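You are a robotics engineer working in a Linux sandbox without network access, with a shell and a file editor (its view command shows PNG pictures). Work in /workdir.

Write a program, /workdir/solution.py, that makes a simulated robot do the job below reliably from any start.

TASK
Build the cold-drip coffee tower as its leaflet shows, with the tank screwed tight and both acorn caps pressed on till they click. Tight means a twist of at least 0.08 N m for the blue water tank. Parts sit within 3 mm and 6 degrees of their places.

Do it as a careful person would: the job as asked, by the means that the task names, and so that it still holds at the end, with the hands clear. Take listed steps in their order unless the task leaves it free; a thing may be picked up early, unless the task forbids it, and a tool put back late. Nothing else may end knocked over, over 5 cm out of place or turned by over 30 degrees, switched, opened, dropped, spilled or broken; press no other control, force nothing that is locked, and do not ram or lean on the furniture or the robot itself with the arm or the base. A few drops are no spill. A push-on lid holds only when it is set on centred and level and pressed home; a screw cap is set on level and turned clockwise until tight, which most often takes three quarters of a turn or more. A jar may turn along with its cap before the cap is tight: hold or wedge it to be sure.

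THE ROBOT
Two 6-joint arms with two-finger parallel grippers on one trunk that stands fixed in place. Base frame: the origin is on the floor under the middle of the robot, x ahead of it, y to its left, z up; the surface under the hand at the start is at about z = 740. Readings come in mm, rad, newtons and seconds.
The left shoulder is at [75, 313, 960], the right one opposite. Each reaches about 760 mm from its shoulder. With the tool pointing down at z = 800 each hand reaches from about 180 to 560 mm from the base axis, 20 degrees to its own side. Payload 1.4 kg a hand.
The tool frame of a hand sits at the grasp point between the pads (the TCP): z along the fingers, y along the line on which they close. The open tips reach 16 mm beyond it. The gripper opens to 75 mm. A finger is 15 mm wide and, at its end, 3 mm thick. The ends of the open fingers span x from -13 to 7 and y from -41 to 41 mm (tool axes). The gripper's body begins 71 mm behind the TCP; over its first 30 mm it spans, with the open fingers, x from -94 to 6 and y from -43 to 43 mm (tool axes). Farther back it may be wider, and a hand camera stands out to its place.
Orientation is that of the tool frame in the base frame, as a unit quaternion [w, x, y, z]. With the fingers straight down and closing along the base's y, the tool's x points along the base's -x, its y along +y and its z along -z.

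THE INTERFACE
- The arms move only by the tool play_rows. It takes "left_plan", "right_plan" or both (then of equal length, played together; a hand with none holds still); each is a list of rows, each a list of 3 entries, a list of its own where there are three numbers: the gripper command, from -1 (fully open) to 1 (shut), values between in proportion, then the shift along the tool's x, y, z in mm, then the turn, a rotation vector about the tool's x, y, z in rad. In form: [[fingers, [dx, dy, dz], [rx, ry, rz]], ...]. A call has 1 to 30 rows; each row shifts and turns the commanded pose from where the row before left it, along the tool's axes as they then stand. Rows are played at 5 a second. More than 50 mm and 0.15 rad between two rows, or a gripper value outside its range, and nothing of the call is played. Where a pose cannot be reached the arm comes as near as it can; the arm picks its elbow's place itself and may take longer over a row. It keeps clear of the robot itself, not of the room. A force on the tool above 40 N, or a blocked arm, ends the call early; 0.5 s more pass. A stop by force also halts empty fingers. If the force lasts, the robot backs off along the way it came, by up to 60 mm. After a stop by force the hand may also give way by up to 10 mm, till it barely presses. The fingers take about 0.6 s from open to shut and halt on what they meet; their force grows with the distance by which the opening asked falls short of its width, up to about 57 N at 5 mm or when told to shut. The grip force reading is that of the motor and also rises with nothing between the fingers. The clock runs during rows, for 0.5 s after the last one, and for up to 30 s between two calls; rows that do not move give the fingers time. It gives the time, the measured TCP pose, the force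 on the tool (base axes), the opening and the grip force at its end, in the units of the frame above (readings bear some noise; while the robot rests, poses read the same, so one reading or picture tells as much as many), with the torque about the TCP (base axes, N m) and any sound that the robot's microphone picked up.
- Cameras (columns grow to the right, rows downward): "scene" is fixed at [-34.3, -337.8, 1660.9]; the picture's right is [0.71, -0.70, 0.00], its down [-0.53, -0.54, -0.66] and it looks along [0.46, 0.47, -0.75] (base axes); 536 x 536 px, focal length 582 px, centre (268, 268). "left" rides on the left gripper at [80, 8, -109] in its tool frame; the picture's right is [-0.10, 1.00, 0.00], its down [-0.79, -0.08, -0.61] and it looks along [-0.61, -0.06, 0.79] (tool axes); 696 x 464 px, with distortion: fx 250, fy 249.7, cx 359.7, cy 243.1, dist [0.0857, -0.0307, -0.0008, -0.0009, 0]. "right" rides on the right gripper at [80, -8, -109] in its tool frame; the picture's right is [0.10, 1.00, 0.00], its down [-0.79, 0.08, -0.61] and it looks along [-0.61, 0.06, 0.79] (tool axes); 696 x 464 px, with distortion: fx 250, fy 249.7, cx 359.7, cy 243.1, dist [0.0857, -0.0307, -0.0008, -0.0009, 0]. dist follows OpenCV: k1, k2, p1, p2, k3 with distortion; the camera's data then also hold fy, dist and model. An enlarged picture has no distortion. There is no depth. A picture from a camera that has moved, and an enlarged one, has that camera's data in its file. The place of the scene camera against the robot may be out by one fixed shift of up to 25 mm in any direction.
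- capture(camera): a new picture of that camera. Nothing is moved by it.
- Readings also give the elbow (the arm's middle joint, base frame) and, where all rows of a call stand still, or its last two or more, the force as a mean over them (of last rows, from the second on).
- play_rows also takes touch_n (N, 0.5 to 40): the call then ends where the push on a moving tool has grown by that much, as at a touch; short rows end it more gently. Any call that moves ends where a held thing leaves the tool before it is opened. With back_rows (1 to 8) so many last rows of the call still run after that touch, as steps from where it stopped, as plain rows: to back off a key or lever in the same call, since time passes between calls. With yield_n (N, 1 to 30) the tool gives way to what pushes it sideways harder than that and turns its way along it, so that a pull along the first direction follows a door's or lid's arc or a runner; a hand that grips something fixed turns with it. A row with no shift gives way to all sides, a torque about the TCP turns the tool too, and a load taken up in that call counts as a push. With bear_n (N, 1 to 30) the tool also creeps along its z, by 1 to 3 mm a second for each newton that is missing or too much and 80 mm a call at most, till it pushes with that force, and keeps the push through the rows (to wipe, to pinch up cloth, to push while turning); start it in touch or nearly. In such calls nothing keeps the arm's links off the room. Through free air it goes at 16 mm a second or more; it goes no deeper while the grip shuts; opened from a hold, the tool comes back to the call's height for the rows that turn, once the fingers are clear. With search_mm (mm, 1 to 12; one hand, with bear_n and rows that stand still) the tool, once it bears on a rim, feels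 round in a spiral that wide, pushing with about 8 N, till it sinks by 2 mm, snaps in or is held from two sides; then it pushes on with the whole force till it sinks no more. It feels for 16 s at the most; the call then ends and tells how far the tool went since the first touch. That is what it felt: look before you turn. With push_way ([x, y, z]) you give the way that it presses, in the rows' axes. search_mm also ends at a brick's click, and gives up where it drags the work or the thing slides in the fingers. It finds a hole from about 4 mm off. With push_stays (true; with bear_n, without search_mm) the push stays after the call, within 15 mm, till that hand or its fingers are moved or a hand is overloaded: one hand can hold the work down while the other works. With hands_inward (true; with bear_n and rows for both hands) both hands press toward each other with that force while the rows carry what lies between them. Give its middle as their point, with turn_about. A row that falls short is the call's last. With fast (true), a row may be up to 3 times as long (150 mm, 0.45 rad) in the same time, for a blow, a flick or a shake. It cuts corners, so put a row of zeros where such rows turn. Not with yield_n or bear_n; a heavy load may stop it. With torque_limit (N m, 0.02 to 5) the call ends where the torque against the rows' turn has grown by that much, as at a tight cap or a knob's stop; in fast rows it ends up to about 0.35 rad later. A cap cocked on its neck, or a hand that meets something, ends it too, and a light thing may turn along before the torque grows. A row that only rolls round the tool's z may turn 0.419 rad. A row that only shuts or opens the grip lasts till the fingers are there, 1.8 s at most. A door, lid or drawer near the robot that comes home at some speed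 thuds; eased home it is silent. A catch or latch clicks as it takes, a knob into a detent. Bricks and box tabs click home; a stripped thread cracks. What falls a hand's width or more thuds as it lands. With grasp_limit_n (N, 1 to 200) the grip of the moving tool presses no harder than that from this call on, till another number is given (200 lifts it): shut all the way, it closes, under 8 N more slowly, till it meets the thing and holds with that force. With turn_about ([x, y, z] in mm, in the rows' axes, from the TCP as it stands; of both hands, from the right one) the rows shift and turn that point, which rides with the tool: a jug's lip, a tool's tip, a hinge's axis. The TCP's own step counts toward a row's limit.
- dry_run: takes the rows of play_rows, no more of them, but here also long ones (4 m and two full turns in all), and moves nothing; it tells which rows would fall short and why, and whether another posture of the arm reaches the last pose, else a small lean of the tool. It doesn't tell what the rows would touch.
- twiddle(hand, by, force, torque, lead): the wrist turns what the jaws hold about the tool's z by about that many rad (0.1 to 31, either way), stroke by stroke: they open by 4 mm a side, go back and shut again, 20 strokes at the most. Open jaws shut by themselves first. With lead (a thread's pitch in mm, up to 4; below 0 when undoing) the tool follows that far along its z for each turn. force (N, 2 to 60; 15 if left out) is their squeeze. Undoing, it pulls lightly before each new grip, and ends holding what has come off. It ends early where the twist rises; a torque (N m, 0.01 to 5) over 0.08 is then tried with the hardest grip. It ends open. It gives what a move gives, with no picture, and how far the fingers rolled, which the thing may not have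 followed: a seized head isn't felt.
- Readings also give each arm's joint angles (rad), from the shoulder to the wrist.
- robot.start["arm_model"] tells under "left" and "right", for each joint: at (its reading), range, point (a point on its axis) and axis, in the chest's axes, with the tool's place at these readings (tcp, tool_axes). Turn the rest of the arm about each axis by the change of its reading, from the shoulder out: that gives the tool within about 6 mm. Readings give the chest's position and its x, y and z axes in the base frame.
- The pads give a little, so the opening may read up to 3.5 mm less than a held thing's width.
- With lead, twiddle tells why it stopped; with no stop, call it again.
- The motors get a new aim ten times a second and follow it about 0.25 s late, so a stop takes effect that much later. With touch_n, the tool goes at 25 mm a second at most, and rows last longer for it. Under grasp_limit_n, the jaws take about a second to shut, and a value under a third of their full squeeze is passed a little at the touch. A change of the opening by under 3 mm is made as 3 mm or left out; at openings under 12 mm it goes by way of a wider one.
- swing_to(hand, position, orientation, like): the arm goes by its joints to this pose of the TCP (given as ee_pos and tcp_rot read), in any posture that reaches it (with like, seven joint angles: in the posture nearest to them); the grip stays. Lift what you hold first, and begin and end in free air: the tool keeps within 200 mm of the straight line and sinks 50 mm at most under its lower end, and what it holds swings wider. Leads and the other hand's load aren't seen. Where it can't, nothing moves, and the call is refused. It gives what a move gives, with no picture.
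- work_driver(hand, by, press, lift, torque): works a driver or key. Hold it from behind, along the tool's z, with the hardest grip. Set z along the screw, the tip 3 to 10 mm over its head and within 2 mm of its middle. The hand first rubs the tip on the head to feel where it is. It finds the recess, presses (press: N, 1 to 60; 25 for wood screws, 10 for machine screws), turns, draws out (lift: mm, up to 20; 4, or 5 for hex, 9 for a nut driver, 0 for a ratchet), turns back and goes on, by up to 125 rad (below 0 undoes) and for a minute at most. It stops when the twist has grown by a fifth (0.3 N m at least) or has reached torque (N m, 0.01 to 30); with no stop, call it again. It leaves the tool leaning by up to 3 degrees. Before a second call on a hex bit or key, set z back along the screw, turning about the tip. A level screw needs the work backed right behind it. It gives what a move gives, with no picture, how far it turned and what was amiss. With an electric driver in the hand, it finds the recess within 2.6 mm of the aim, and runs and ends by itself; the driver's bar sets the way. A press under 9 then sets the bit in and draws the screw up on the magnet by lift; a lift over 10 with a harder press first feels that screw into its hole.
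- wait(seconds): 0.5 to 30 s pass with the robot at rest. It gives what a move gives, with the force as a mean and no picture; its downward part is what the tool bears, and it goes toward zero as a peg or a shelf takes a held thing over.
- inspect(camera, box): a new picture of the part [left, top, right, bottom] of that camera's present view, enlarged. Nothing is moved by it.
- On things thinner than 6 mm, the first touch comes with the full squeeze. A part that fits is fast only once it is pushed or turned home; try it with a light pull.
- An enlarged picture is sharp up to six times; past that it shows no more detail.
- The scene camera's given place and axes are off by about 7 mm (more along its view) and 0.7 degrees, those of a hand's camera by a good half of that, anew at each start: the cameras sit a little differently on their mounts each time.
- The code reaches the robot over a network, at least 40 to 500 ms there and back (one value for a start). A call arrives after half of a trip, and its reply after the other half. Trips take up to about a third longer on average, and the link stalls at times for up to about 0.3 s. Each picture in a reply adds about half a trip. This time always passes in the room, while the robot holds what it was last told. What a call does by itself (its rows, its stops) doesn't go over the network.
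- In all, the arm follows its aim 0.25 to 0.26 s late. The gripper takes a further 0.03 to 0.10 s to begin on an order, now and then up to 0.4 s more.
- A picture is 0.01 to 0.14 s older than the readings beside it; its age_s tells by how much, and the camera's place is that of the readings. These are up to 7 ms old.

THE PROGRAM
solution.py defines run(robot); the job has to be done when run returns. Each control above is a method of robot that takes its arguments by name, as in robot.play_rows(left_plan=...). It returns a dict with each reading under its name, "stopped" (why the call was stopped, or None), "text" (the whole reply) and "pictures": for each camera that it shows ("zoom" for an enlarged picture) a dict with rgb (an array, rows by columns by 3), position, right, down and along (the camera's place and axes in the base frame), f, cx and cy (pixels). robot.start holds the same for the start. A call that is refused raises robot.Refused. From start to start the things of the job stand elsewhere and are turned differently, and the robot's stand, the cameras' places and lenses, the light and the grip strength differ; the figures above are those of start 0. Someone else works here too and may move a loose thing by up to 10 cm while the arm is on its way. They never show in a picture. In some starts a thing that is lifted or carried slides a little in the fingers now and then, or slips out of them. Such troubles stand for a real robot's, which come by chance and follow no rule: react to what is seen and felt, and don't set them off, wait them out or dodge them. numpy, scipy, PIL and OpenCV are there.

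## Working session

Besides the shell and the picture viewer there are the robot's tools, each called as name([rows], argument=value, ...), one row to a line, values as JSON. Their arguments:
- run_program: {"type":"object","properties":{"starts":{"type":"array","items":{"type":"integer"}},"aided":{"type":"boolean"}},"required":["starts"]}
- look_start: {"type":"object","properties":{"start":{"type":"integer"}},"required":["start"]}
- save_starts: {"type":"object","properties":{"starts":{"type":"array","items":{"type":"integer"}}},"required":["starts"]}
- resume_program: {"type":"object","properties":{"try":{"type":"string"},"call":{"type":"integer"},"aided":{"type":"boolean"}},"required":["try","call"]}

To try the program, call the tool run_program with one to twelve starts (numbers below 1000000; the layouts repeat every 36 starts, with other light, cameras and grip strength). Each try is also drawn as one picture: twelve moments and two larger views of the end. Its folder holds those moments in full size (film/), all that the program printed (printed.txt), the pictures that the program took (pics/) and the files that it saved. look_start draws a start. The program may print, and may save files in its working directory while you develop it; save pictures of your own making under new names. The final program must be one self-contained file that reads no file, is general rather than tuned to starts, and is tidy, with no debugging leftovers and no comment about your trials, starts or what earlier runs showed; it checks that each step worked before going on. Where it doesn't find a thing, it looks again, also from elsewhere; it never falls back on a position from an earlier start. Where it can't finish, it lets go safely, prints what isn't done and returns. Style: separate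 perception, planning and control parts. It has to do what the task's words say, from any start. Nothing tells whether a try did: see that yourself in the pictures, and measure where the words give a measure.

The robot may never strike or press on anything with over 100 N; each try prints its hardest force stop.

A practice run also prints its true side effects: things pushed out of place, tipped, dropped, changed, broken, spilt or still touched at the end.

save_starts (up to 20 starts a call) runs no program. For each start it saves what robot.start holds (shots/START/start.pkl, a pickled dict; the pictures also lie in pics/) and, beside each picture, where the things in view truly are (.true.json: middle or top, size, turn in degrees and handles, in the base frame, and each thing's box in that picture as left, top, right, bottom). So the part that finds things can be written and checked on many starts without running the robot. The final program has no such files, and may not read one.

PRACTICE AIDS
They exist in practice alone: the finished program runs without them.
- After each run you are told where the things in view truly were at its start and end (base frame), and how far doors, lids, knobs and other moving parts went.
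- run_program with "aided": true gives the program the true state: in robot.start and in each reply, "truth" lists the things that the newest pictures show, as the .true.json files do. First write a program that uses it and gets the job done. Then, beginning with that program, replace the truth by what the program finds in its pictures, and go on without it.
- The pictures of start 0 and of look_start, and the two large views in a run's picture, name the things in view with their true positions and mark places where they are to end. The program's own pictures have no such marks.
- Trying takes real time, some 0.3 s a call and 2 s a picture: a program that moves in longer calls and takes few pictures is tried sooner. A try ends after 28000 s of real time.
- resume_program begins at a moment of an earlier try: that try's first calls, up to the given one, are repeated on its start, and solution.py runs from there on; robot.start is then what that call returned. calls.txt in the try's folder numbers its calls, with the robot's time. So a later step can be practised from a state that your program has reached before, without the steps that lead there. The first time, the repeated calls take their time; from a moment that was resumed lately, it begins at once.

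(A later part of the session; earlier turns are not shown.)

```bash
cd /workdir && cat src/60_control.py
```

```text
# ======================================================================================
# Control: the joints are springs with friction, so the command has to lead the wanted pose
# ======================================================================================

CLICKS, POP = {"snap", "click"}, "pop"  # what is heard when a cap goes home, and when it comes off


class Arm:
    """Moves one hand by rows, and keeps track of the joint angles that it is commanded to."""
    STIFFNESS = np.array([80.0, 80.0, 80.0, 10.0, 10.0, 10.0]) * 1000
    FRICTION_LAG = np.array([4.0, 12.0, 7.0, 7.0, 4.0, 4.0]) / 1000
    BRISK, GENTLE, CREEP = 36.0, 12.0, 4.0  # mm a row
    GAIN = 0.45  # the share of a miss that one call corrects
    STRIDE = 2.5  # a step down
    STALL, STALL_IN_AIR = 11.0, 25.0  # how far the command may go down while the tool stands still
    TURN_WEIGHT = 2.5  # what a turn of the tool counts against a turn of a joint
    MM_PER_RAD = 300.0
    MOST_ROWS = 30

    def __init__(self, robot, hand, hands, sounds):
        self.robot, self.hand, self.hands, self.sounds = robot, hand, hands, sounds
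        self.command, self.jaws, self.in_step, self.trim = hand.joints, -1.0, True, np.zeros(6)

    def call(self, control, **arguments):
        try:
            reply = getattr(self.robot, control)(**arguments)
        except self.robot.Refused as refusal:
            raise Setback(f"the {self.hand.name} arm refused a move: {refusal}") from refusal
        for hand in self.hands:
            hand.read(reply)
        self.sounds.update(sound for sound in (*CLICKS, POP) if sound in str(reply.get("heard")))
        return reply

    def steps(self, route):
        """The tool's steps, in its own axes, between sets of joint angles."""
        tools = [forward(self.hand.name, joints) for joints in route]
        return [inverse(first) @ last for first, last in zip(tools, tools[1:])]

    def play(self, commands, **options):
        """Plays a row for each set of joint angles; a call that ends early leaves the command where the arm is."""
        name, commands = self.hand.name, np.clip(commands, JOINT_LOW + 0.005, JOINT_HIGH - 0.005)
        for start in range(0, len(commands), self.MOST_ROWS):
            some = commands[start:start + self.MOST_ROWS]
            rows = [[self.jaws, step[:3, 3].tolist(), rotvec(step).tolist()] for step in self.steps([self.command, *some])]
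            reply = self.call("play_rows", **{f"{name}_plan": rows}, **options)
            self.command = some[-1]
            if reply["stopped"] or "out of reach" in reply["text"]:
                self.command, self.in_step = self.hand.joints, False
                raise Setback(f"the {name} arm stopped: {reply['stopped'] or 'out of reach'}")

    def follow(self, route, pace):
        """Goes through sets of joint angles, easing in and out."""
        route = np.vstack([np.linspace(first, last, 8) for first, last in zip([self.command, *route], route)])
        lengths = [max(norm(step[:3, 3]), self.MM_PER_RAD * norm(rotvec(step))) for step in self.steps(route)]
        marks = np.r_[0, np.cumsum(np.add(lengths, 1e-6))]
        count = int(marks[-1] / pace) + 3
        strides = np.minimum(np.minimum(np.arange(count), np.arange(count)[::-1]) + 1, 3)
        reached = np.cumsum(strides) / strides.sum() * marks[-1]
        self.play(np.array([np.interp(reached, marks, angles) for angles in route.T]).T)

    def regain_step(self):
        """Makes the command known again after a call has ended early; the hand has to be in free air."""
        if not self.in_step:
            tool = forward(self.hand.name, self.hand.joints)
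            self.command, self.in_step = self.hand.joints, True
            self.call("swing_to", hand=self.hand.name, position=tool[:3, 3].tolist(),
                      orientation=np.roll(Rotation.from_matrix(tool[:3, :3]).as_quat(), 1).tolist(),
                      like=np.insert(self.hand.joints, 2, 0).tolist())

    def trace(self, tools, pace):
        """Goes through poses, leading each joint by its friction and by what it has lately fallen short."""
        route = np.array([self.hand.joints_for(tool)[0] for tool in tools])
        self.follow(route + self.trim + self.FRICTION_LAG * np.tanh(np.gradient(route, axis=0) * len(route) / 0.005), pace)
        self.trim = self.trim + 0.15 * np.clip(route[-1] - self.hand.joints, -0.012, 0.012)

    def slide(self, tool, pace=GENTLE):
        """Goes in a straight line to a pose."""
        self.trace([blend(self.hand.pose, tool, share) for share in np.linspace(0, 1, 6)], pace)

    def jacobian(self, point):
        """How a point that rides with the tool moves with the joints."""
        twists = self.hand.joint_twists()
        return twists[:3] + np.cross(twists[3:].T, apply(self.hand.pose, point)).T

    def correction(self, shift, point, tool):
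        """A small change of the joints that shifts a point on the tool, while the tool turns toward a pose."""
        rows = np.vstack([self.jacobian(point), self.TURN_WEIGHT * self.hand.joint_twists()[3:]])
        wanted = np.r_[shift, self.TURN_WEIGHT * self.GAIN * rotvec(tool @ inverse(self.hand.pose))]
        return np.linalg.solve(rows.T @ rows + np.eye(6), rows.T @ wanted)

    def nudge(self, shift, point, tool):
        self.play([self.command + self.correction(shift, point, tool)])

    def bear(self, push, point, tool):
        """Pushes down harder by some newtons at a point on the tool, and keeps it over where a pose has it."""
        lead = -push * self.jacobian(point)[2] / self.STIFFNESS
        self.follow([self.command + lead + self.correction(self.GAIN * self.miss(tool, point) * LEVEL, point, tool)], self.GENTLE)

    def turn(self, angle, point, tool):
        """Turns the tool on from a pose about the upright through a point on it, and gives the new pose."""
        goal = turned(tool, angle * UP, apply(tool, point))
        step = self.hand.joints_for(goal)[0] - self.hand.joints_for(tool)[0]
        self.follow([self.command + step + self.correction(self.GAIN * self.miss(tool, point) * LEVEL, point, tool)], self.BRISK)
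        return goal

    def miss(self, tool, point):
        """The way from a point on the tool to where a pose has it."""
        return apply(tool, point) - apply(self.hand.pose, point)

    def steer(self, tool, point, across, high, tries=14):
        """Brings a point on the tool to where a pose has it, within tolerances across and in height."""
        self.slide(tool)
        for _ in range(tries):
            miss = self.miss(tool, point)
            if norm(miss[:2]) < across and abs(miss[2]) < high:
                return True
            self.nudge(miss * (0.6, 0.6, 0.9), point, tool)
        return False

    def lower(self, tool, point, mouth):
        """Lowers a point on the tool to where a pose has it, most closely on line at the height of a mouth.

        Where something holds it up, it stops and takes the push off again. Tells whether it got there.
        """
        lowest, behind = np.inf, 0.0
        for _ in range(50):
            miss, height = self.miss(tool, point), apply(self.hand.pose, point)[2] - mouth
            if miss[2] > -0.5:
                return True
            if height < lowest - 1.2:
                lowest, behind = height, 0.0
            if behind > (self.STALL if height < 2 else self.STALL_IN_AIR):
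                break
            stride = self.STRIDE * (norm(miss[:2]) < 0.9 + 0.3 * abs(height))
            self.nudge(self.GAIN * miss * LEVEL - stride * UP, point, tool)
            behind += stride
        self.nudge(behind * UP, point, tool)
        return False

    def ease(self):
        """Takes all push and twist off the tool."""
        self.follow([self.hand.joints], self.GENTLE)

    def rise(self):
        """Lifts the tool a little by the shoulder alone, so that it can't dip on the way."""
        self.play([self.command - [0, 1.8 * self.FRICTION_LAG[1], 0, 0, 0, 0]])

    def twist(self):
        """The clockwise twist (N m) about the upright that the last joint puts out, its own friction included."""
        lead = self.command[5] - self.hand.joints[5]
        return -self.STIFFNESS[5] / 1000 * lead / self.hand.joint_twists()[5, 5]

    def grips(self, width):
        return -4.5 < self.hand.opening - width < 2.5 and self.hand.squeeze > 4

    def open(self, width):
        self.jaws = 1 - 2 * width / FULL_OPENING
        self.play([self.command], grasp_limit_n=200)

    def shut(self, squeeze):
        self.jaws = 1.0
        self.play([self.command] * 2, grasp_limit_n=squeeze)
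```

```bash
cd /workdir && cat src/50_planning.py src/30_kit.py
```

```text
# ======================================================================================
# Planning: grips, postures and paths that keep clear of the scene
# ======================================================================================

STANDOFF, LIFT, HOVER = 55.0, 50.0, 22.0


def backed_off(tool, distance=STANDOFF):
    return tool @ pose((0, 0, -distance))


def open_width(thing):
    return min(PARTS[thing.name].width + 2 * PARTS[thing.name].gap, FULL_OPENING)


def tip_height(name, grip):
    """How high over a part's foot the fingertips end with a grip on it."""
    return min(apply(grip, FINGERS[side][0].skin + (0, side * PARTS[name].width / 2, 0))[:, 2].min() for side in FINGERS)


def drop_height(name, grip):
    """How far above its seat a part has to be let go because the fingers can't follow it."""
    return max(PARTS[name].rim + 1 - tip_height(name, grip), 0.0)


class Station(NamedTuple):
    """A place at which a thing is taken or let go."""
    frame: np.ndarray
    rise: float  # how far the thing goes straight up from there
    period: float = 0.0  # the thing may be turned there by multiples of this; 0 if any turn will do
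    in_tower: bool = False


class Planner:
    """Plans for one hand in the scene as it stands; bodies to ignore are no obstacles."""
    LEAST_ROOM = 0.05
    WIDE_BERTH, ARM_MARGIN = 25.0, 35.0
    RAISED = np.array([-0.1, 1.35, 0.9])

    def __init__(self, scene, hand, ignore=()):
        self.scene, self.hand = scene, hand
        self.load = [apply(inverse(hand.pose) @ thing.pose, thing.shape.skin)
                     for thing in scene.held_by(hand) if thing not in ignore]
        self.obstacles = scene.fixtures + [(thing.shape, thing.pose) for thing in scene.things
                                           if thing.parent is not hand and thing not in ignore]
        other = scene.hands[OTHER[hand.name]]
        if other not in ignore:
            self.avoid(other)

    def avoid(self, hand, margin=ARM_MARGIN):
        self.obstacles += [(Padded(shape, margin), frame) for shape, frame in hand.solids()]

    def skin(self, joints, opening=None):
        """Points all over the arm and its load."""
        hand = self.hand.at(joints, opening)
        return np.vstack([apply(frame, shape.skin) for shape, frame in hand.solids()]
                         + [apply(hand.pose, points) for points in self.load])

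    def gaps(self, points, extra=()):
        """How far each point is from the nearest obstacle, up to a wide berth."""
        gaps = np.full(len(points), self.WIDE_BERTH)
        low, high = points.min(axis=0), points.max(axis=0)
        for shape, frame in [*self.obstacles, *extra]:
            centre = apply(frame, (shape.low + shape.high) / 2)
            half = np.abs(frame[:3, :3]) @ (shape.high - shape.low) / 2 + self.WIDE_BERTH
            if np.all(centre + half > low) and np.all(centre - half < high):
                near = np.nonzero(np.all(np.abs(points - centre) < half, axis=1))[0]
                gaps[near] = np.minimum(gaps[near], shape.distance(apply(inverse(frame), points[near])))
        return gaps

    def is_roomy(self, joints):
        return self.gaps(self.skin(joints)).min() >= self.WIDE_BERTH

    def strain(self, tools):
        """What it costs the arm to take all these poses; infinite if it can't."""
        joints, rooms = zip(*map(self.hand.joints_for, tools))
        if min(rooms) < self.LEAST_ROOM:
            return np.inf
        return 60 * max(0.22 - min(rooms), 0) ** 2 + 0.6 * (joints[0][4] - np.pi / 2) ** 2 + 0.25 * joints[0][5] ** 2

    def crowding(self, tool, opening, extra):
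        """What it costs that the open hand comes near other things on its way to a pose; infinite if it touches."""
        cost = 0.0
        for distance in (0, STANDOFF / 2, STANDOFF):
            points = self.skin(self.hand.joints_for(backed_off(tool, distance))[0], opening)
            wanted = np.clip(0.13 * (norm(points - apply(tool, PINCH)) - opening / 2), 1.5, 20)
            share = np.min(self.gaps(points, extra) / wanted)
            if share < 0.3:
                return np.inf
            cost = max(cost, 8 * max(1 - share, 0) ** 2)
        return cost

    def best_turn(self, thing, grip, station):
        """The cost and the tool's pose for the turn of a thing at a station that suits a grip best."""
        top = station.frame[:3, 3] + station.rise * UP
        frame = shifted(station.frame, station.in_tower * (drop_height(thing.name, grip) + 1) * UP)
        extra = [] if thing.parent is self.hand else [(thing.shape, frame)]
        turns = np.arange(0, 6.28, station.period or 12 * DEG)
        tools = np.array([frame @ pose(turn=angle * UP) @ grip for angle in turns])
        tools = tools[solve_joints(self.hand.name, tools)[1] > -0.15]
        strains = [self.strain([tool, shifted(tool, top - frame[:3, 3]), backed_off(tool)]) for tool in tools]
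        best = (np.inf, None)
        for index in np.argsort(strains):
            if strains[index] < best[0]:
                cost = strains[index] + self.crowding(tools[index], open_width(thing), extra)
                best = min(best, (cost, tools[index]), key=lambda option: option[0])
        return best

    def best_grip(self, thing, destination=None):
        """The tool's pose for taking a thing so that it can be brought to a station; None if there is none."""
        best = (np.inf, None)
        for cost, grip in sorted(grips_for(thing.name), key=lambda option: option[0]):
            if cost < best[0]:
                taking, tool = self.best_turn(thing, grip, Station(thing.pose, LIFT, PARTS[thing.name].period))
                cost += taking
                if destination and cost < best[0]:
                    cost += self.best_turn(thing, grip, destination)[0]
                best = min(best, (cost, tool), key=lambda option: option[0])
        return best[1]

    def free_spots(self, thing):
        """Stations on the table with room around them for a thing, the roomiest and nearest to the left arm first."""
        spots = np.array(list(itertools.product(range(360, 600, 20), range(-140, 640, 20), [TABLE_Z + 8.0])))
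        room = np.min([shape.distance(apply(inverse(frame), spots)) for shape, frame in self.obstacles[1:]], axis=0)
        room -= thing.shape.radius
        merits = np.minimum(room, 40) - 0.1 * norm(spots - SHOULDER["left"]) - 0.1 * norm(spots - thing.position)
        return [Station(pose(spots[index] - 8 * UP), LIFT) for index in np.argsort(-merits) if room[index] > 12]

    def hook(self, shelf, pull):
        """The pose in which the shut fingertips reach into a shelf's middle hole to draw it along; None if there is none."""
        best = (np.inf, None)
        for tilt, swing in itertools.product(np.arange(20, 56, 5) * DEG, np.arange(-30, 31, 10) * DEG):
            tool = tool_pose(shelf.position + 3 * UP, tilt, bearing(self.hand.name, shelf.position) + swing) @ pose((-5, 0, -16))
            cost = self.strain([tool, shifted(tool, 30 * UP), shifted(tool, pull)]) + tilt ** 2
            if cost < best[0]:
                cost += sum(self.crowding(shifted(tool, share * pull), 0, []) for share in (0, 0.5, 1))
                best = min(best, (cost, tool), key=lambda option: option[0])
        return best[1]

    def swing(self, thing, way):
        """How far the hand can circle a thing that it holds, counter-clockwise (way 1) or clockwise (-1)."""
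        angle = 0.0
        while abs(angle) < 100 * DEG:
            tool = turned(self.hand.pose, (angle + way * 5 * DEG) * UP, thing.position)
            if self.strain([tool, backed_off(tool, 30)]) > 2 or self.crowding(tool, open_width(thing), []) > 1:
                break
            angle += way * 5 * DEG
        return angle

    def path(self, goal):
        """The shortest of some ways by raised postures to the goal's joints that keeps its distance."""
        ends = (self.hand.joints, goal)
        tips = [forward(self.hand.name, joints)[:3, 3] for joints in ends]
        slack = [self.gaps(self.skin(joints)).min() for joints in ends]

        @functools.cache
        def margin(first, last):
            least = np.inf
            for joints in np.linspace(first, last, int(travel(np.subtract(last, first)) / 25) + 2):
                tip = forward(self.hand.name, joints)[:3, 3]
                wanted = min(self.WIDE_BERTH, *(0.7 * gap - 1 + 0.15 * norm(tip - end) for gap, end in zip(slack, tips)))
                least = min(least, self.gaps(self.skin(joints)).min() - wanted)
                if least < -10:
                    break
            return least

        def detours(joints):
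            raised = np.r_[joints[0], self.RAISED, joints[4:]]
            return ([joints + share * (raised - joints) for share in (0, 0.25, 0.55, 1)]
                    + [joints - [0, angle, 0, 0, 0, 0] for angle in (0.1, 0.22, 0.4)])

        routes = [[ends[0], first, last, goal] for first, last in itertools.product(*map(detours, ends))]
        best = (-10.0, None)
        for route in sorted(routes, key=lambda route: sum(map(travel, np.diff(route, axis=0)))):
            least = min(margin(tuple(first), tuple(last)) for first, last in zip(route, route[1:]))
            best = max(best, (least, route[1:]), key=lambda option: option[0])
            if least >= 0:
                break
        return best[1]

    def watch_post(self, points, screens, other_eye):
        """The joints from which this hand's camera best sees the points, across the sight of another eye."""
        centre, options = points.mean(axis=0), []
        for swing, dip, distance in itertools.product(np.arange(-60, 61, 15) * DEG, np.array([15, 28, 40]) * DEG, (270, 340, 430)):
            heading = bearing(self.hand.name, centre) + swing
            eye = centre - distance * tool_pose(centre, np.pi / 2 - dip, heading)[:3, 2]
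            tool = tool_pose(eye, 57 * DEG - dip, heading) @ pose(-self.hand.mount[:3, 3])
            alike = unit(eye - centre) @ unit(other_eye - centre)
            cost = self.strain([tool]) + 3 * alike ** 2 + distance / 300 - dip
            if np.isfinite(cost):
                options.append((cost + 4 * hidden(points, eye, screens).mean(), self.hand.joints_for(tool)[0]))
        options.sort(key=lambda option: option[0])
        return next((joints for _, joints in options if self.is_roomy(joints)), None)


def grips_for(name):
    """Ways to hold a part: what each costs, and the tool's pose in the part's frame.

    The jaws close level, but a board may also be pinched by two opposite edges, with the hand leaning across it.
    """
    part, board = PARTS[name], isinstance(SHAPES[name], Plate)
    tilts = np.arange(-45, 46, 15) if board else np.arange(10, 81, 5)
    leans = np.array([0, -7, 7, -13, 13] if board else [0]) * DEG
    headings = np.arange(0, part.period, 15 * DEG) if part.period and not board else [0.0]
    for tilt, lean, heading, (rank, tips) in itertools.product(tilts * DEG, leans, headings, enumerate(part.tips)):
        grip = pose(turn=(lean, 0, 0)) @ tool_pose((0, 0, 0), tilt, heading) @ pose(-PINCH)
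        lowest = min(apply(grip, FINGERS[side][0].skin + (0, side * part.width / 2, 0))[:, 2].min() for side in FINGERS)
        if bool(lean) == (tips < -3):
            yield 1.5 * tilt ** 2 + 3 * abs(lean) + 0.3 * rank, shifted(grip, (tips - lowest) * UP)


# ======================================================================================
# The kit and the hands
# ======================================================================================

POST_X = 64.0
PLAY = 0.6
JAW_GAP = 7.0
DOME_CENTRE = 11.3
DOME = [(8.45 * np.cos(angle), DOME_CENTRE + 8.45 * np.sin(angle)) for angle in np.arange(0, 90, 15) * DEG]
SHAPES = {
    "base": Plate(179, 99.5, 26, 7.7, [(-POST_X, 6.4, 16, False), (POST_X, 6.4, 16, False), (0, 28.3, 16, False)]),
    "round-hole shelf": Plate(159.5, 57.5, 10, 4.5,
                              [(-POST_X, 5.6, 10, False), (POST_X, 5.6, 10, False), (0, 24.5, 10, False)]),
    "square-hole shelf": Plate(159.5, 47.5, 10, 4.5,
                               [(-POST_X, 5.6, 10, False), (POST_X, 5.6, 10, False), (0, 9.5, 10, True)]),
    "rack": Plate(230, 52, 22, 4.4),
    "block": Plate(160, 55, 40, 4),
    "cork pad": Lathe([(0, 0), (25.9, 0), (27.4, 1.5), (27.4, 7.8), (26.2, 9), (0, 9)], [3]),
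    "carafe": Lathe([(0, 0), (24.8, 0), (27.25, 2.6), (27.25, 42), (21, 54), (21, 60), (18.2, 60), (18.2, 54),
                     (24.45, 41.3), (24.45, 4), (0, 4)], [5, 6], clear=True),
    "funnel": Lathe([(4.9, 0), (16, 0), (17.4, 1.4), (17.4, 8), (23, 8), (23, 20), (4.9, 8)], [5, 6]),
    "two-pin post": Lathe([(0, 0), (3.8, 0), (5, 1.2), (5, 14), (9, 14), (9, 98), (5, 98), (5, 120.8), (3.8, 122),
                           (0, 122)], [5, 7]),
    "collar": Lathe([(21.45, 0), (22.7, 0), (23.9, 1.2), (23.9, 7), (28, 7), (28, 15), (22.55, 15), (21.45, 11.5)],
                    [5, 6]),
    "cup": Lathe([(0, 0), (18.8, 0), (20.8, 2), (20.8, 24), (26, 24), (26, 60), (23.1, 60), (23.1, 27), (18, 27),
                  (18, 4), (0, 4)], [5, 6], clear=True),
    "filter": Lathe([(0, 0), (16.3, 0), (17.3, 1), (17.3, 3), (2.5, 3), (2.5, 36), (6, 36), (6, 49), (5, 50), (0, 50)],
                    [3, 7]),
    "dish": Lathe([(5.9, 0), (21.3, 0), (22.5, 1.3), (22.5, 6), (26, 6), (26, 15), (23.35, 15), (22.2, 8.8), (5.9, 7)],
                  [5, 6, 8]),
    "socket post": Lathe([(0, 0), (9, 0), (9, 86), (5, 86), (5, 103.8), (3.8, 105), (0, 105)], [2, 4]),
    "acorn cap": Lathe([(0, 0), (8.45, 0), *DOME, (0, 19.75)], [2]),
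    "valve": Keyed([(0, 0), (1.5, 0), (3.5, 9), (3.5, 31), (14, 31), (14, 46), (9.5, 46), (9.5, 33), (0, 33)],
                   [5, 6], 8.9, 11, 31),
    "tank": Lathe([(0, 0), (9, 0), (9, 10), (28.05, 10), (28.05, 60.7), (25.2, 60.7), (25.2, 14), (0, 14)], [4, 5],
                  clear=True),
    "lid": Lathe([(0, 0), (23.1, 0), (24.6, 1.5), (24.6, 6), (28, 6), (28, 10), (27, 11), (7, 11), (7, 22.5),
                  (5.5, 24), (0, 24)], [5, 8]),
}

RACKED = [("two-pin post", 90, 8), ("two-pin post", 30, 8), ("socket post", -30, 6), ("socket post", -90, 6)]
TRAY = [cuboid((-58, 58), (-80, 80), (0, 4)), cuboid((-47, -37), (-80, 80), (0, 12)), cuboid((37, 47), (-80, 80), (0, 12))]
CORK_STAND = Lathe([(0, 0), (25, 0), (25, 12), (0, 12)])


class Part(NamedTuple):
    host: str  # the part of the tower that takes it
    seat: float  # the height of its foot over its host's foot
    width: float  # what it measures between the jaws
    tips: tuple  # heights over its foot at which the fingertips may end, the best first
    squeeze: float
    period: float = 0.0  # the turn that brings it onto itself; 0 if it is round
    rim: float = -np.inf  # the height over its seated foot at which the fingertips would meet the tower
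    lead: float = 0.0  # how far it goes into its host before the fit gets close
    proud: float = 0.0  # how far it may stand above its seat till it is pressed or screwed home
    gap: float = JAW_GAP  # how far each open jaw stands off it

    @property
    def depth(self):
        """How far above its seat it is clear of its host."""
        return SHAPES[self.host].height - self.seat

    @property
    def entry(self):
        """How far above its seat it has to be centred."""
        return self.depth - self.lead


PARTS = {
    "cork pad": Part("base", 10, 54.8, (4.5,), 20, rim=16),
    "carafe": Part("base", 19, 54.5, (24,), 20),
    "funnel": Part("carafe", 52, 46, (10,), 20),
    "two-pin post": Part("base", 12, 18, (68, 76), 30),
    "round-hole shelf": Part("two-pin post", 98, 57.5, (-2, -5, 2), 35, np.pi),
    "collar": Part("round-hole shelf", 3, 56, (9.5,), 25, rim=7),
    "cup": Part("collar", -9, 52, (40,), 20),
    "filter": Part("cup", 4, 12, (39,), 20, lead=33, gap=4),
    "dish": Part("cup", 54, 52, (8,), 20, rim=6),
    "socket post": Part("two-pin post", 108, 18, (56, 64), 30),
    "square-hole shelf": Part("socket post", 86, 47.5, (-2, -5, 2), 35, np.pi),
    "acorn cap": Part("socket post", 96, 16.9, (4,), 55, rim=0, proud=1.5),
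    "valve": Part("square-hole shelf", -21, 28, (34,), 30, np.pi / 2, rim=31, lead=9),
    "tank": Part("valve", 37.5, 56.1, (38,), 15, proud=4.5),
    "lid": Part("tank", 54.7, 14, (13.5,), 25),
}
POSTS = ("two-pin post", "socket post")
PAIRED = (*POSTS, "acorn cap")
BURIED = ("cork pad", "filter")
# The leaflet's steps: each part, and the end of the tower that it goes to (0 for the middle).
BASE = ("base", 0)
STEPS = [(name, end) for name in PARTS for end in ((1, -1) if name in PAIRED else (0,))]

# A finger in tool axes, with y counted outward from its pad.
FINGER_END = [(7, 0, 16), (7, 3, 16), (-5, 0, 16), (-5, 3, 16), (-19, 0, 0), (-19, 5, 0),
              (7, 0, -11), (7, 7, -11), (-27, 0, -11), (-27, 7, -11)]
FINGER_ROOT = [(7, 0, -11), (7, 7, -11), (-27, 0, -11), (-27, 7, -11), (7, 23.5, -50), (-90, 23.5, -53), (-90, 4, -53),
               (7, 4.5, -66), (7, 23.5, -66), (-93, 4.5, -66), (-93, 23.5, -66)]
FINGERS = {side: [Convex(np.multiply(FINGER_END, [1, side, 1]), 5), Convex(np.multiply(FINGER_ROOT, [1, side, 1]), 11)]
           for side in (-1, 1)}
PALM = [cuboid((-94, 7), (-45, 45), (-92, -62)), cuboid((-76, -12), (-32, 32), (-200, -92), 20),
        cuboid((-12, 80), (-12, 12), (-135, -117))]
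LINKS = [cuboid((-45, 310), (-45, 45), (-45, 45), 45), cuboid((-35, 285), (-35, 35), (-35, 70), 30),
         cuboid((-35, 105), (-36, 36), (-40, 40), 25)]
PINCH = np.array([2.0, 0.0, 14.0])
CAMERA_CASE = cuboid((-21, 21), (-17, 17), (-28, -0.5))
# The edges that the left camera sees on its own open gripper; the right one is its mirror image.
GRIPPER_EDGES = [[(7, 40.7, 13.3), (7, 44.7, -9.6)], [(7, -40.6, 13.3), (7, -44.6, -9.6)],
                 [(7, 46.8, -15.3), (7, 60.1, -47.3)], [(7, -46.7, -15.3), (7, -60.1, -47.3)],
                 [(7, 8, -62.4), (7, 25, -62.4)], [(7, 34, -67.3), (7, 57, -67.3)], [(7, -44, -61), (7, -59, -61)]]
```

```bash
cd /workdir && cat src/44_scene.py src/40_perception.py
```

```text
class Setback(Exception):
    """A step didn't come out as planned."""


class Lost(Setback):
    """A thing isn't where it was taken to be."""

    def __init__(self, thing):
        super().__init__(f"the {thing.name} isn't where it should be")
        self.thing = thing


class Scene:
    """What is known of the table: the things of the kit, the tower so far and the fixed surroundings."""
    # For each thing that can be found by itself: its foot's height over the table, and the support that proves it.
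    FINDABLE = {"base": (0, 0.5), "round-hole shelf": (12, 0.55), "square-hole shelf": (12, 0.6), "rack": (0, 0.5),
                "block": (0, 0.45), "cork pad": (12, 0.33), "carafe": (0, 0.35), "funnel": (0, 0.45), "collar": (0, 0.45),
                "cup": (0, 0.32), "filter": (0, 0.35), "dish": (0, 0.4), "valve": (9, 0.4), "tank": (30, 0.35),
                "lid": (0, 0.42), "acorn cap": (0, 0.42)}
    WALL_Y = 700.0

    def __init__(self, hands):
        self.hands, self.things, self.tower, self.tray = hands, [], {}, None
        self.fixtures = [(cuboid((200, 1200), (-900, 900), (600, TABLE_Z), 500), np.eye(4)),
                         (cuboid((-500, 1200), (self.WALL_Y, 900), (0, 2000), 500), np.eye(4))]

    def named(self, name):
        return [thing for thing in self.things if thing.name == name]

    def loose(self, name):
        return [thing for thing in self.named(name) if thing not in self.tower.values()]

    def held_by(self, hand):
        return [thing for thing in self.things if thing.parent is hand]

    def screens(self):
        """All that a camera can't see through."""
        solids = [(thing.shape, thing.pose) for thing in self.things if not thing.shape.clear]
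        return solids + [solid for hand in self.hands.values() for solid in hand.solids()]

    def stand(self, thing, frame, doubt=2.0):
        """Notes that a thing stands upright at a pose, with a doubt (mm, degrees) as to where on the table."""
        thing.settle(upright(frame), (doubt, doubt, 0.5, 0, 0, doubt * isinstance(thing.shape, Plate)))
        if thing not in self.things:
            self.things.append(thing)

    def forget(self, thing):
        self.things = [other for other in self.things if other is not thing]
        self.tower = {step: part for step, part in self.tower.items() if part is not thing}

    def seat(self, name, end):
        """Where a part belongs, and the part of the tower that takes it."""
        part = PARTS[name]
        hosts = [(host, at) for (kind, at), host in self.tower.items() if kind == part.host and at * end >= 0]
        mouths = [apply(host.pose, (0 if at else end * POST_X, 0, part.seat + part.entry)) for host, at in hosts]
        along = mouths[0] - mouths[1] if len(hosts) == 2 else hosts[0][0].pose[:3, 0]
        return pose(np.mean(mouths, axis=0) - part.entry * UP, np.arctan2(along[1], along[0]) * UP), hosts[0][0]

    def straighten(self):
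        """Expects the tower to stand plumb where its base was last seen, with each part within the play of its seat."""
        for step, thing in self.tower.items():
            if thing.name == "base":
                self.stand(thing, shifted(thing.pose, (TABLE_Z - thing.position[2]) * UP))
            else:
                (seat, host), part = self.seat(*step), PARTS[thing.name]
                height = np.clip(thing.position[2] - seat[2, 3], 0, part.proud)
                spread = (PLAY, PLAY, 1.0 if part.proud else 0.4, 0.5, 0.5, 0.7 * bool(part.period))
                thing.settle(shifted(seat, height * UP), spread, host)

    def place_camera(self, view):
        """Finds the play of a view's arm from the known things in it."""
        screens = [(thing.shape, thing.pose) for thing in self.things if not thing.shape.clear]
        Fit([view.hand]).add([view], self.things, screens + view.hand.solids(), search=True)

    def examine(self, views, name, frame, doubt):
        """Fits an upright thing near a pose to the views; gives its support and its pose."""
        body = Body(name, SHAPES[name])
        body.settle(frame, (doubt, doubt, 0.5, 0, 0, 2 * isinstance(body.shape, Plate)))
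        others = [thing for thing in self.things if thing.name != name or norm(thing.position - body.position) > 10]
        screens = [(thing.shape, thing.pose) for thing in [body, *others] if not thing.shape.clear]
        fit = Fit([body])
        for view in views:
            fit.add([view], [body], view.hand.solids() + screens)
        fit.refine((4, 3, 2))
        support = fit.support(body)
        body.deviation[2] = 0
        return support, body.pose

    def sightings(self, finder, name, rigour):
        """The poses in which the finder's views show a thing of a kind on its holder or on the table, the surest first."""
        holder, proof = self.FINDABLE[name]
        for foot in sorted({holder, 0}, reverse=True):
            frames = finder.propose(SHAPES[name], TABLE_Z + foot, 8 if name == "acorn cap" else 3)
            found = sorted((self.examine(finder.views, name, frame, 3) for frame in frames), key=lambda option: -option[0])
            if found[0][0] > rigour * proof:
                return [frame for support, frame in found if support > rigour * proof]
        return []

    def posts_in_rack(self, views, name):
        """The poses of the racked posts of a kind; two of a kind share an end, the one that the views bear out."""
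        options = [(0, [])]
        for rack, way in itertools.product(self.named("rack"), (1, -1)):
            posts = [(kind, *self.examine(views, kind, rack.pose @ pose((way * along, 0, foot)), 1.5))
                     for kind, along, foot in RACKED]
            options.append((sum(support for _, support, _ in posts),
                            [frame for kind, support, frame in posts if kind == name and support > 0.4]))
        return max(options, key=lambda option: option[0])[1]

    def missing(self):
        return [name for name in [*self.FINDABLE, *POSTS] if len(self.named(name)) < 1 + (name in PAIRED)]

    def take_stock(self, views, rigour=1.0):
        """Looks in the views for all that is missing of the kit, asking for a share of the usual proof."""
        finder = Finder(views, (250, -340), (850, 730))
        for name in self.missing():
            for frame in self.posts_in_rack(views, name) if name in POSTS else self.sightings(finder, name, rigour):
                if name in self.missing() and all(norm(frame[:3, 3] - thing.position) > 10 for thing in self.things):
                    self.stand(Body(name, SHAPES[name]), frame)

    def add_holders(self):
        """Adds what the cork and the shelves lie on, and turns the valve's hidden square as its block is turned."""
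        cork, lower, upper, valve, block = (self.named(name)[0] for name in (
            "cork pad", "round-hole shelf", "square-hole shelf", "valve", "block"))
        self.tray = pose([*(lower.position + upper.position)[:2] / 2, TABLE_Z], lower.pose[:3, :3])
        self.fixtures += [(piece, self.tray) for piece in TRAY] + [(CORK_STAND, pose([*cork.position[:2], TABLE_Z]))]
        self.stand(valve, pose(valve.position, block.pose[:3, :3]))

    def found_tower(self):
        """Makes the base the tower's first part, with its end 1 to the left."""
        base = self.named("base")[0]
        self.stand(base, pose(base.position, yaw_of(base.pose) % np.pi * UP))
        self.tower = {BASE: base, **self.tower}
        self.straighten()

    def add_leaflet(self, spots):
        """Adds the leaflet as a slab: the leaning plane that holds the most spots of texture behind the kit."""
        spots = spots[np.all((spots > (600, -60, TABLE_Z + 30)) & (spots < (1050, self.WALL_Y - 40, 1050)), axis=1)]
        triples = spots[np.random.default_rng(0).integers(len(spots), size=(500, 3))]
        normals = unit(np.cross(triples[:, 1] - triples[:, 0], triples[:, 2] - triples[:, 0]))
        on_plane = np.abs(np.einsum("nmi,ni->nm", spots - triples[:, :1], normals)) < 5
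        spots = spots[on_plane[np.argmax(on_plane.sum(axis=1) * (np.abs(normals[:, 0]) > 0.6))]]
        normal = np.linalg.svd(spots - spots.mean(axis=0), full_matrices=False)[2][2]
        normal *= np.sign(normal[0])
        level = unit(np.cross(UP, normal))
        frame = pose(spots.mean(axis=0), np.c_[normal, level, np.cross(normal, level)])
        low, high = np.percentile(apply(inverse(frame), spots), (0.5, 99.5), axis=0)
        self.fixtures.append((cuboid((0, 60), (low[1] - 40, high[1] + 40), (-300, high[2] + 60), 500), frame))


class Eyes:
    """Takes pictures with the hand cameras and brings the scene into line with them."""

    def __init__(self, robot, scene):
        self.robot, self.scene = robot, scene

    def view(self, hand, box):
        return View(self.robot.inspect(camera=hand.name, box=box)["pictures"]["zoom"], hand)

    def close_up(self, hand, points):
        """An enlarged view that takes in the points."""
        lens = self.robot.start["pictures"][hand.name]
        size = np.array(lens["rgb"].shape[1::-1])
        local = apply(inverse(hand.pose @ hand.mount), points)
        pixels = local[:, :2] / np.maximum(local[:, 2:], 20) * lens["f"] + (lens["cx"], lens["cy"])
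        margin = 22 * lens["f"] / np.median(norm(local))
        half = size / 2 * np.clip(np.max((np.ptp(pixels, axis=0) + 2 * margin) / size), 1 / 5.5, 1)
        centre = np.clip((pixels.min(axis=0) + pixels.max(axis=0)) / 2, half, size - half)
        return self.view(hand, np.rint([*(centre - half), *(centre + half)]).astype(int).tolist())

    def look(self, hands, points, groups):
        """Fits groups of bodies to close-ups of the points, beginning with the camera that gives the better fit."""
        views = [self.close_up(hand, points) for hand in hands]
        fit = Fit(list(dict.fromkeys([*hands, *(link for group in groups for body in group for link in body.lineage())])))
        before, results = fit.state(), []
        for order in itertools.permutations(views[::-1]):
            fit.restore(before)
            fit.seek(order, groups, self.scene.screens)
            supports = [fit.support(*group, view=view) for group in groups for view in views]
            results.append((sum(supports), fit.state()))
            if min(supports) > 0.7:
                break
        fit.restore(max(results, key=lambda result: result[0])[1])
        return fit


# ======================================================================================
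# Perception: bodies with uncertain poses, fitted to the edges in the hand cameras' pictures
# ======================================================================================

class Body:
    """Something that rests on a parent, off its resting pose by deviation (in units of its spread)."""

    def __init__(self, name="", shape=None):
        self.name, self.shape = name, shape
        self.parent, self.rest, self.spread, self.deviation = None, np.eye(4), np.zeros((6, 6)), np.zeros(6)

    def settle(self, frame, spread, parent=None, axes=None):
        """Rests it at a pose; the spread (3 in mm, 3 in degrees) holds in its own axes, or in those given."""
        self.parent, self.deviation = parent, np.zeros(6)
        self.rest = inverse(parent.pose) @ frame if parent else frame
        self.spread = np.diag(np.multiply(spread, [1, 1, 1, DEG, DEG, DEG]))
        if axes is not None:
            self.spread = adjoint(inverse(frame) @ axes) @ self.spread

    @property
    def pose(self):
        step = self.spread @ self.deviation
        local = self.rest @ pose(step[:3], step[3:])
        return self.parent.pose @ local if self.parent else local

    @property
    def position(self):
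        return self.pose[:3, 3]

    def twists(self):
        """The twist about the base origin that each unit of deviation gives."""
        return adjoint(self.pose) @ self.spread

    def lineage(self):
        return [self] + (self.parent.lineage() if self.parent else [])


class Hand(Body):
    """Where a tool truly is: on its stand, by the joint readings plus their offsets, sag under weight and play."""
    PLAY = np.array([0.12, 0.08, 0.08, 0.13, 0.13, 0.13]) * DEG
    WEIGHT_CENTRE = (-35.0, 0.0, -100.0)
    MOST_ELBOW_ERROR = 10.3 * DEG

    def __init__(self, name, start):
        super().__init__(name)
        self.spread = np.diag(self.PLAY)
        self.stand, self.offsets, self.sag, self.lens = np.eye(4), np.zeros(6), np.zeros(6), 1.0
        self.read(start)
        picture = start["pictures"][name]
        axes = Rotation.from_matrix(np.c_[picture["right"], picture["down"], picture["along"]]).as_matrix()
        self.mount = inverse(forward(name, self.joints)) @ pose(picture["position"], axes)

    def read(self, reply):
        turn = Rotation.from_quat(np.roll(reply[f"{self.name}_tcp_rot"], -1)).as_matrix()
        self.joints = solve_joints(self.name, pose(reply[f"{self.name}_ee_pos"], turn))[0]
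        self.opening, self.squeeze = reply[f"{self.name}_width"], reply[f"{self.name}_grip_force"]

    def levers(self, joints):
        """The lever (m) of the gripper's weight about each joint."""
        tool, points, axes = chain(self.name, joints)
        return np.cross(apply(tool, self.WEIGHT_CENTRE) - points, axes)[:, 2] / 1000

    def error(self, joints):
        """True joint angles less read ones."""
        return self.offsets + self.sag * self.levers(joints) + self.spread @ self.deviation

    @property
    def true_joints(self):
        return self.joints + self.error(self.joints)

    def shortfall(self, joints, way=1):
        """What a nearly straight arm can't take of its stand's shift, at read joints (way 1) or true ones (-1)."""
        bend = joints[2] - STRAIGHT_ELBOW
        pitch, yaw = joints[1] + bend / 2, -SIDE[self.name] * joints[0]
        along = way * np.array([np.sin(pitch) * np.cos(yaw), np.sin(pitch) * np.sin(yaw), np.cos(pitch)])
        shift = (apply(self.stand, SHOULDER[self.name]) - SHOULDER[self.name]) @ along
        bends = np.maximum(bend + np.array([1, 0, -1]) * self.MOST_ELBOW_ERROR, 0)
        least, reach, most = (UPPER_ARM + FOREARM_SPAN) * np.cos(bends / 2)
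        return (shift - min(max(shift, least - reach), most - reach)) * along

    def footing(self, joints, way=1):
        return shifted(self.stand, -self.shortfall(joints, way))

    def stand_twists(self):
        """How the tool moves with each shift and turn of its stand."""
        lost = unit(self.shortfall(self.joints))
        return np.eye(6) - np.outer([*lost, 0, 0, 0], [*lost, *np.cross(SHOULDER[self.name], lost)])

    @property
    def pose(self):
        return self.footing(self.joints) @ forward(self.name, self.true_joints)

    def joint_twists(self):
        _, points, axes = chain(self.name, self.true_joints)
        return adjoint(self.footing(self.joints)) @ np.vstack([np.cross(points, axes).T, axes.T])

    def twists(self):
        return self.joint_twists() @ self.spread

    def pieces(self, opening):
        """The gripper's solids in tool axes."""
        fingers = [(piece, pose((0, side * opening / 2, 0))) for side in FINGERS for piece in FINGERS[side]]
        return fingers + [(piece, np.eye(4)) for piece in PALM] + [(CAMERA_CASE, self.mount)]

    def solids(self):
        """The solids of the gripper and of the arm's links."""
        tool, points, axes = chain(self.name, self.true_joints)
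        ways = unit(np.diff(points[1:5], axis=0))
        links = [pose(point, np.c_[way, axes[1], np.cross(way, axes[1])]) for point, way in zip(points[1:], ways)]
        pieces = [(shape, tool @ frame) for shape, frame in self.pieces(self.opening)]
        footing = self.footing(self.joints)
        return [(shape, footing @ frame) for shape, frame in [*pieces, *zip(LINKS, links)]]

    def joints_for(self, tool):
        """The readings at which the tool truly has a pose, and the room that they leave to the arm's limits."""
        true_joints, true_room = solve_joints(self.name, tool)
        joints, room = solve_joints(self.name, inverse(self.footing(true_joints, -1)) @ tool)
        joints = joints - self.error(joints - self.error(joints))
        return joints, min(room, true_room, *(joints - JOINT_LOW), *(JOINT_HIGH - joints))

    def at(self, joints, opening=None):
        """A copy of this hand in another posture."""
        other = copy.copy(self)
        other.joints, other.opening = joints, self.opening if opening is None else opening
        return other


class View:
    """An undistorted picture from the camera on a hand."""

    def __init__(self, picture, hand):
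        self.image, self.hand, self.nominal_focal = np.ascontiguousarray(picture["rgb"]), hand, picture["f"]
        self.centre = np.array([picture["cx"], picture["cy"]]) - 0.5
        self.size = np.array(self.image.shape[1::-1])

    @property
    def focal(self):
        return self.nominal_focal * self.hand.lens

    @property
    def camera(self):
        return self.hand.pose @ self.hand.mount

    def rays(self, pixels):
        return np.c_[(pixels - self.centre) / self.focal, np.ones(len(pixels))]

    def free_of_gripper(self):
        """A mask of the pixels that the hand's own gripper doesn't cover."""
        mask = np.ones(self.image.shape[:2], np.uint8)
        for shape, frame in self.hand.pieces(self.hand.opening):
            local = apply(inverse(self.hand.mount) @ frame, shape.skin)
            local = local[local[:, 2] > 10]
            if len(local):
                outline = cv2.convexHull((local[:, :2] / local[:, 2:] * self.focal + self.centre).astype(np.int32))
                cv2.fillConvexPoly(mask, outline, 0)
        return cv2.erode(mask, np.ones((9, 9), np.uint8))
```

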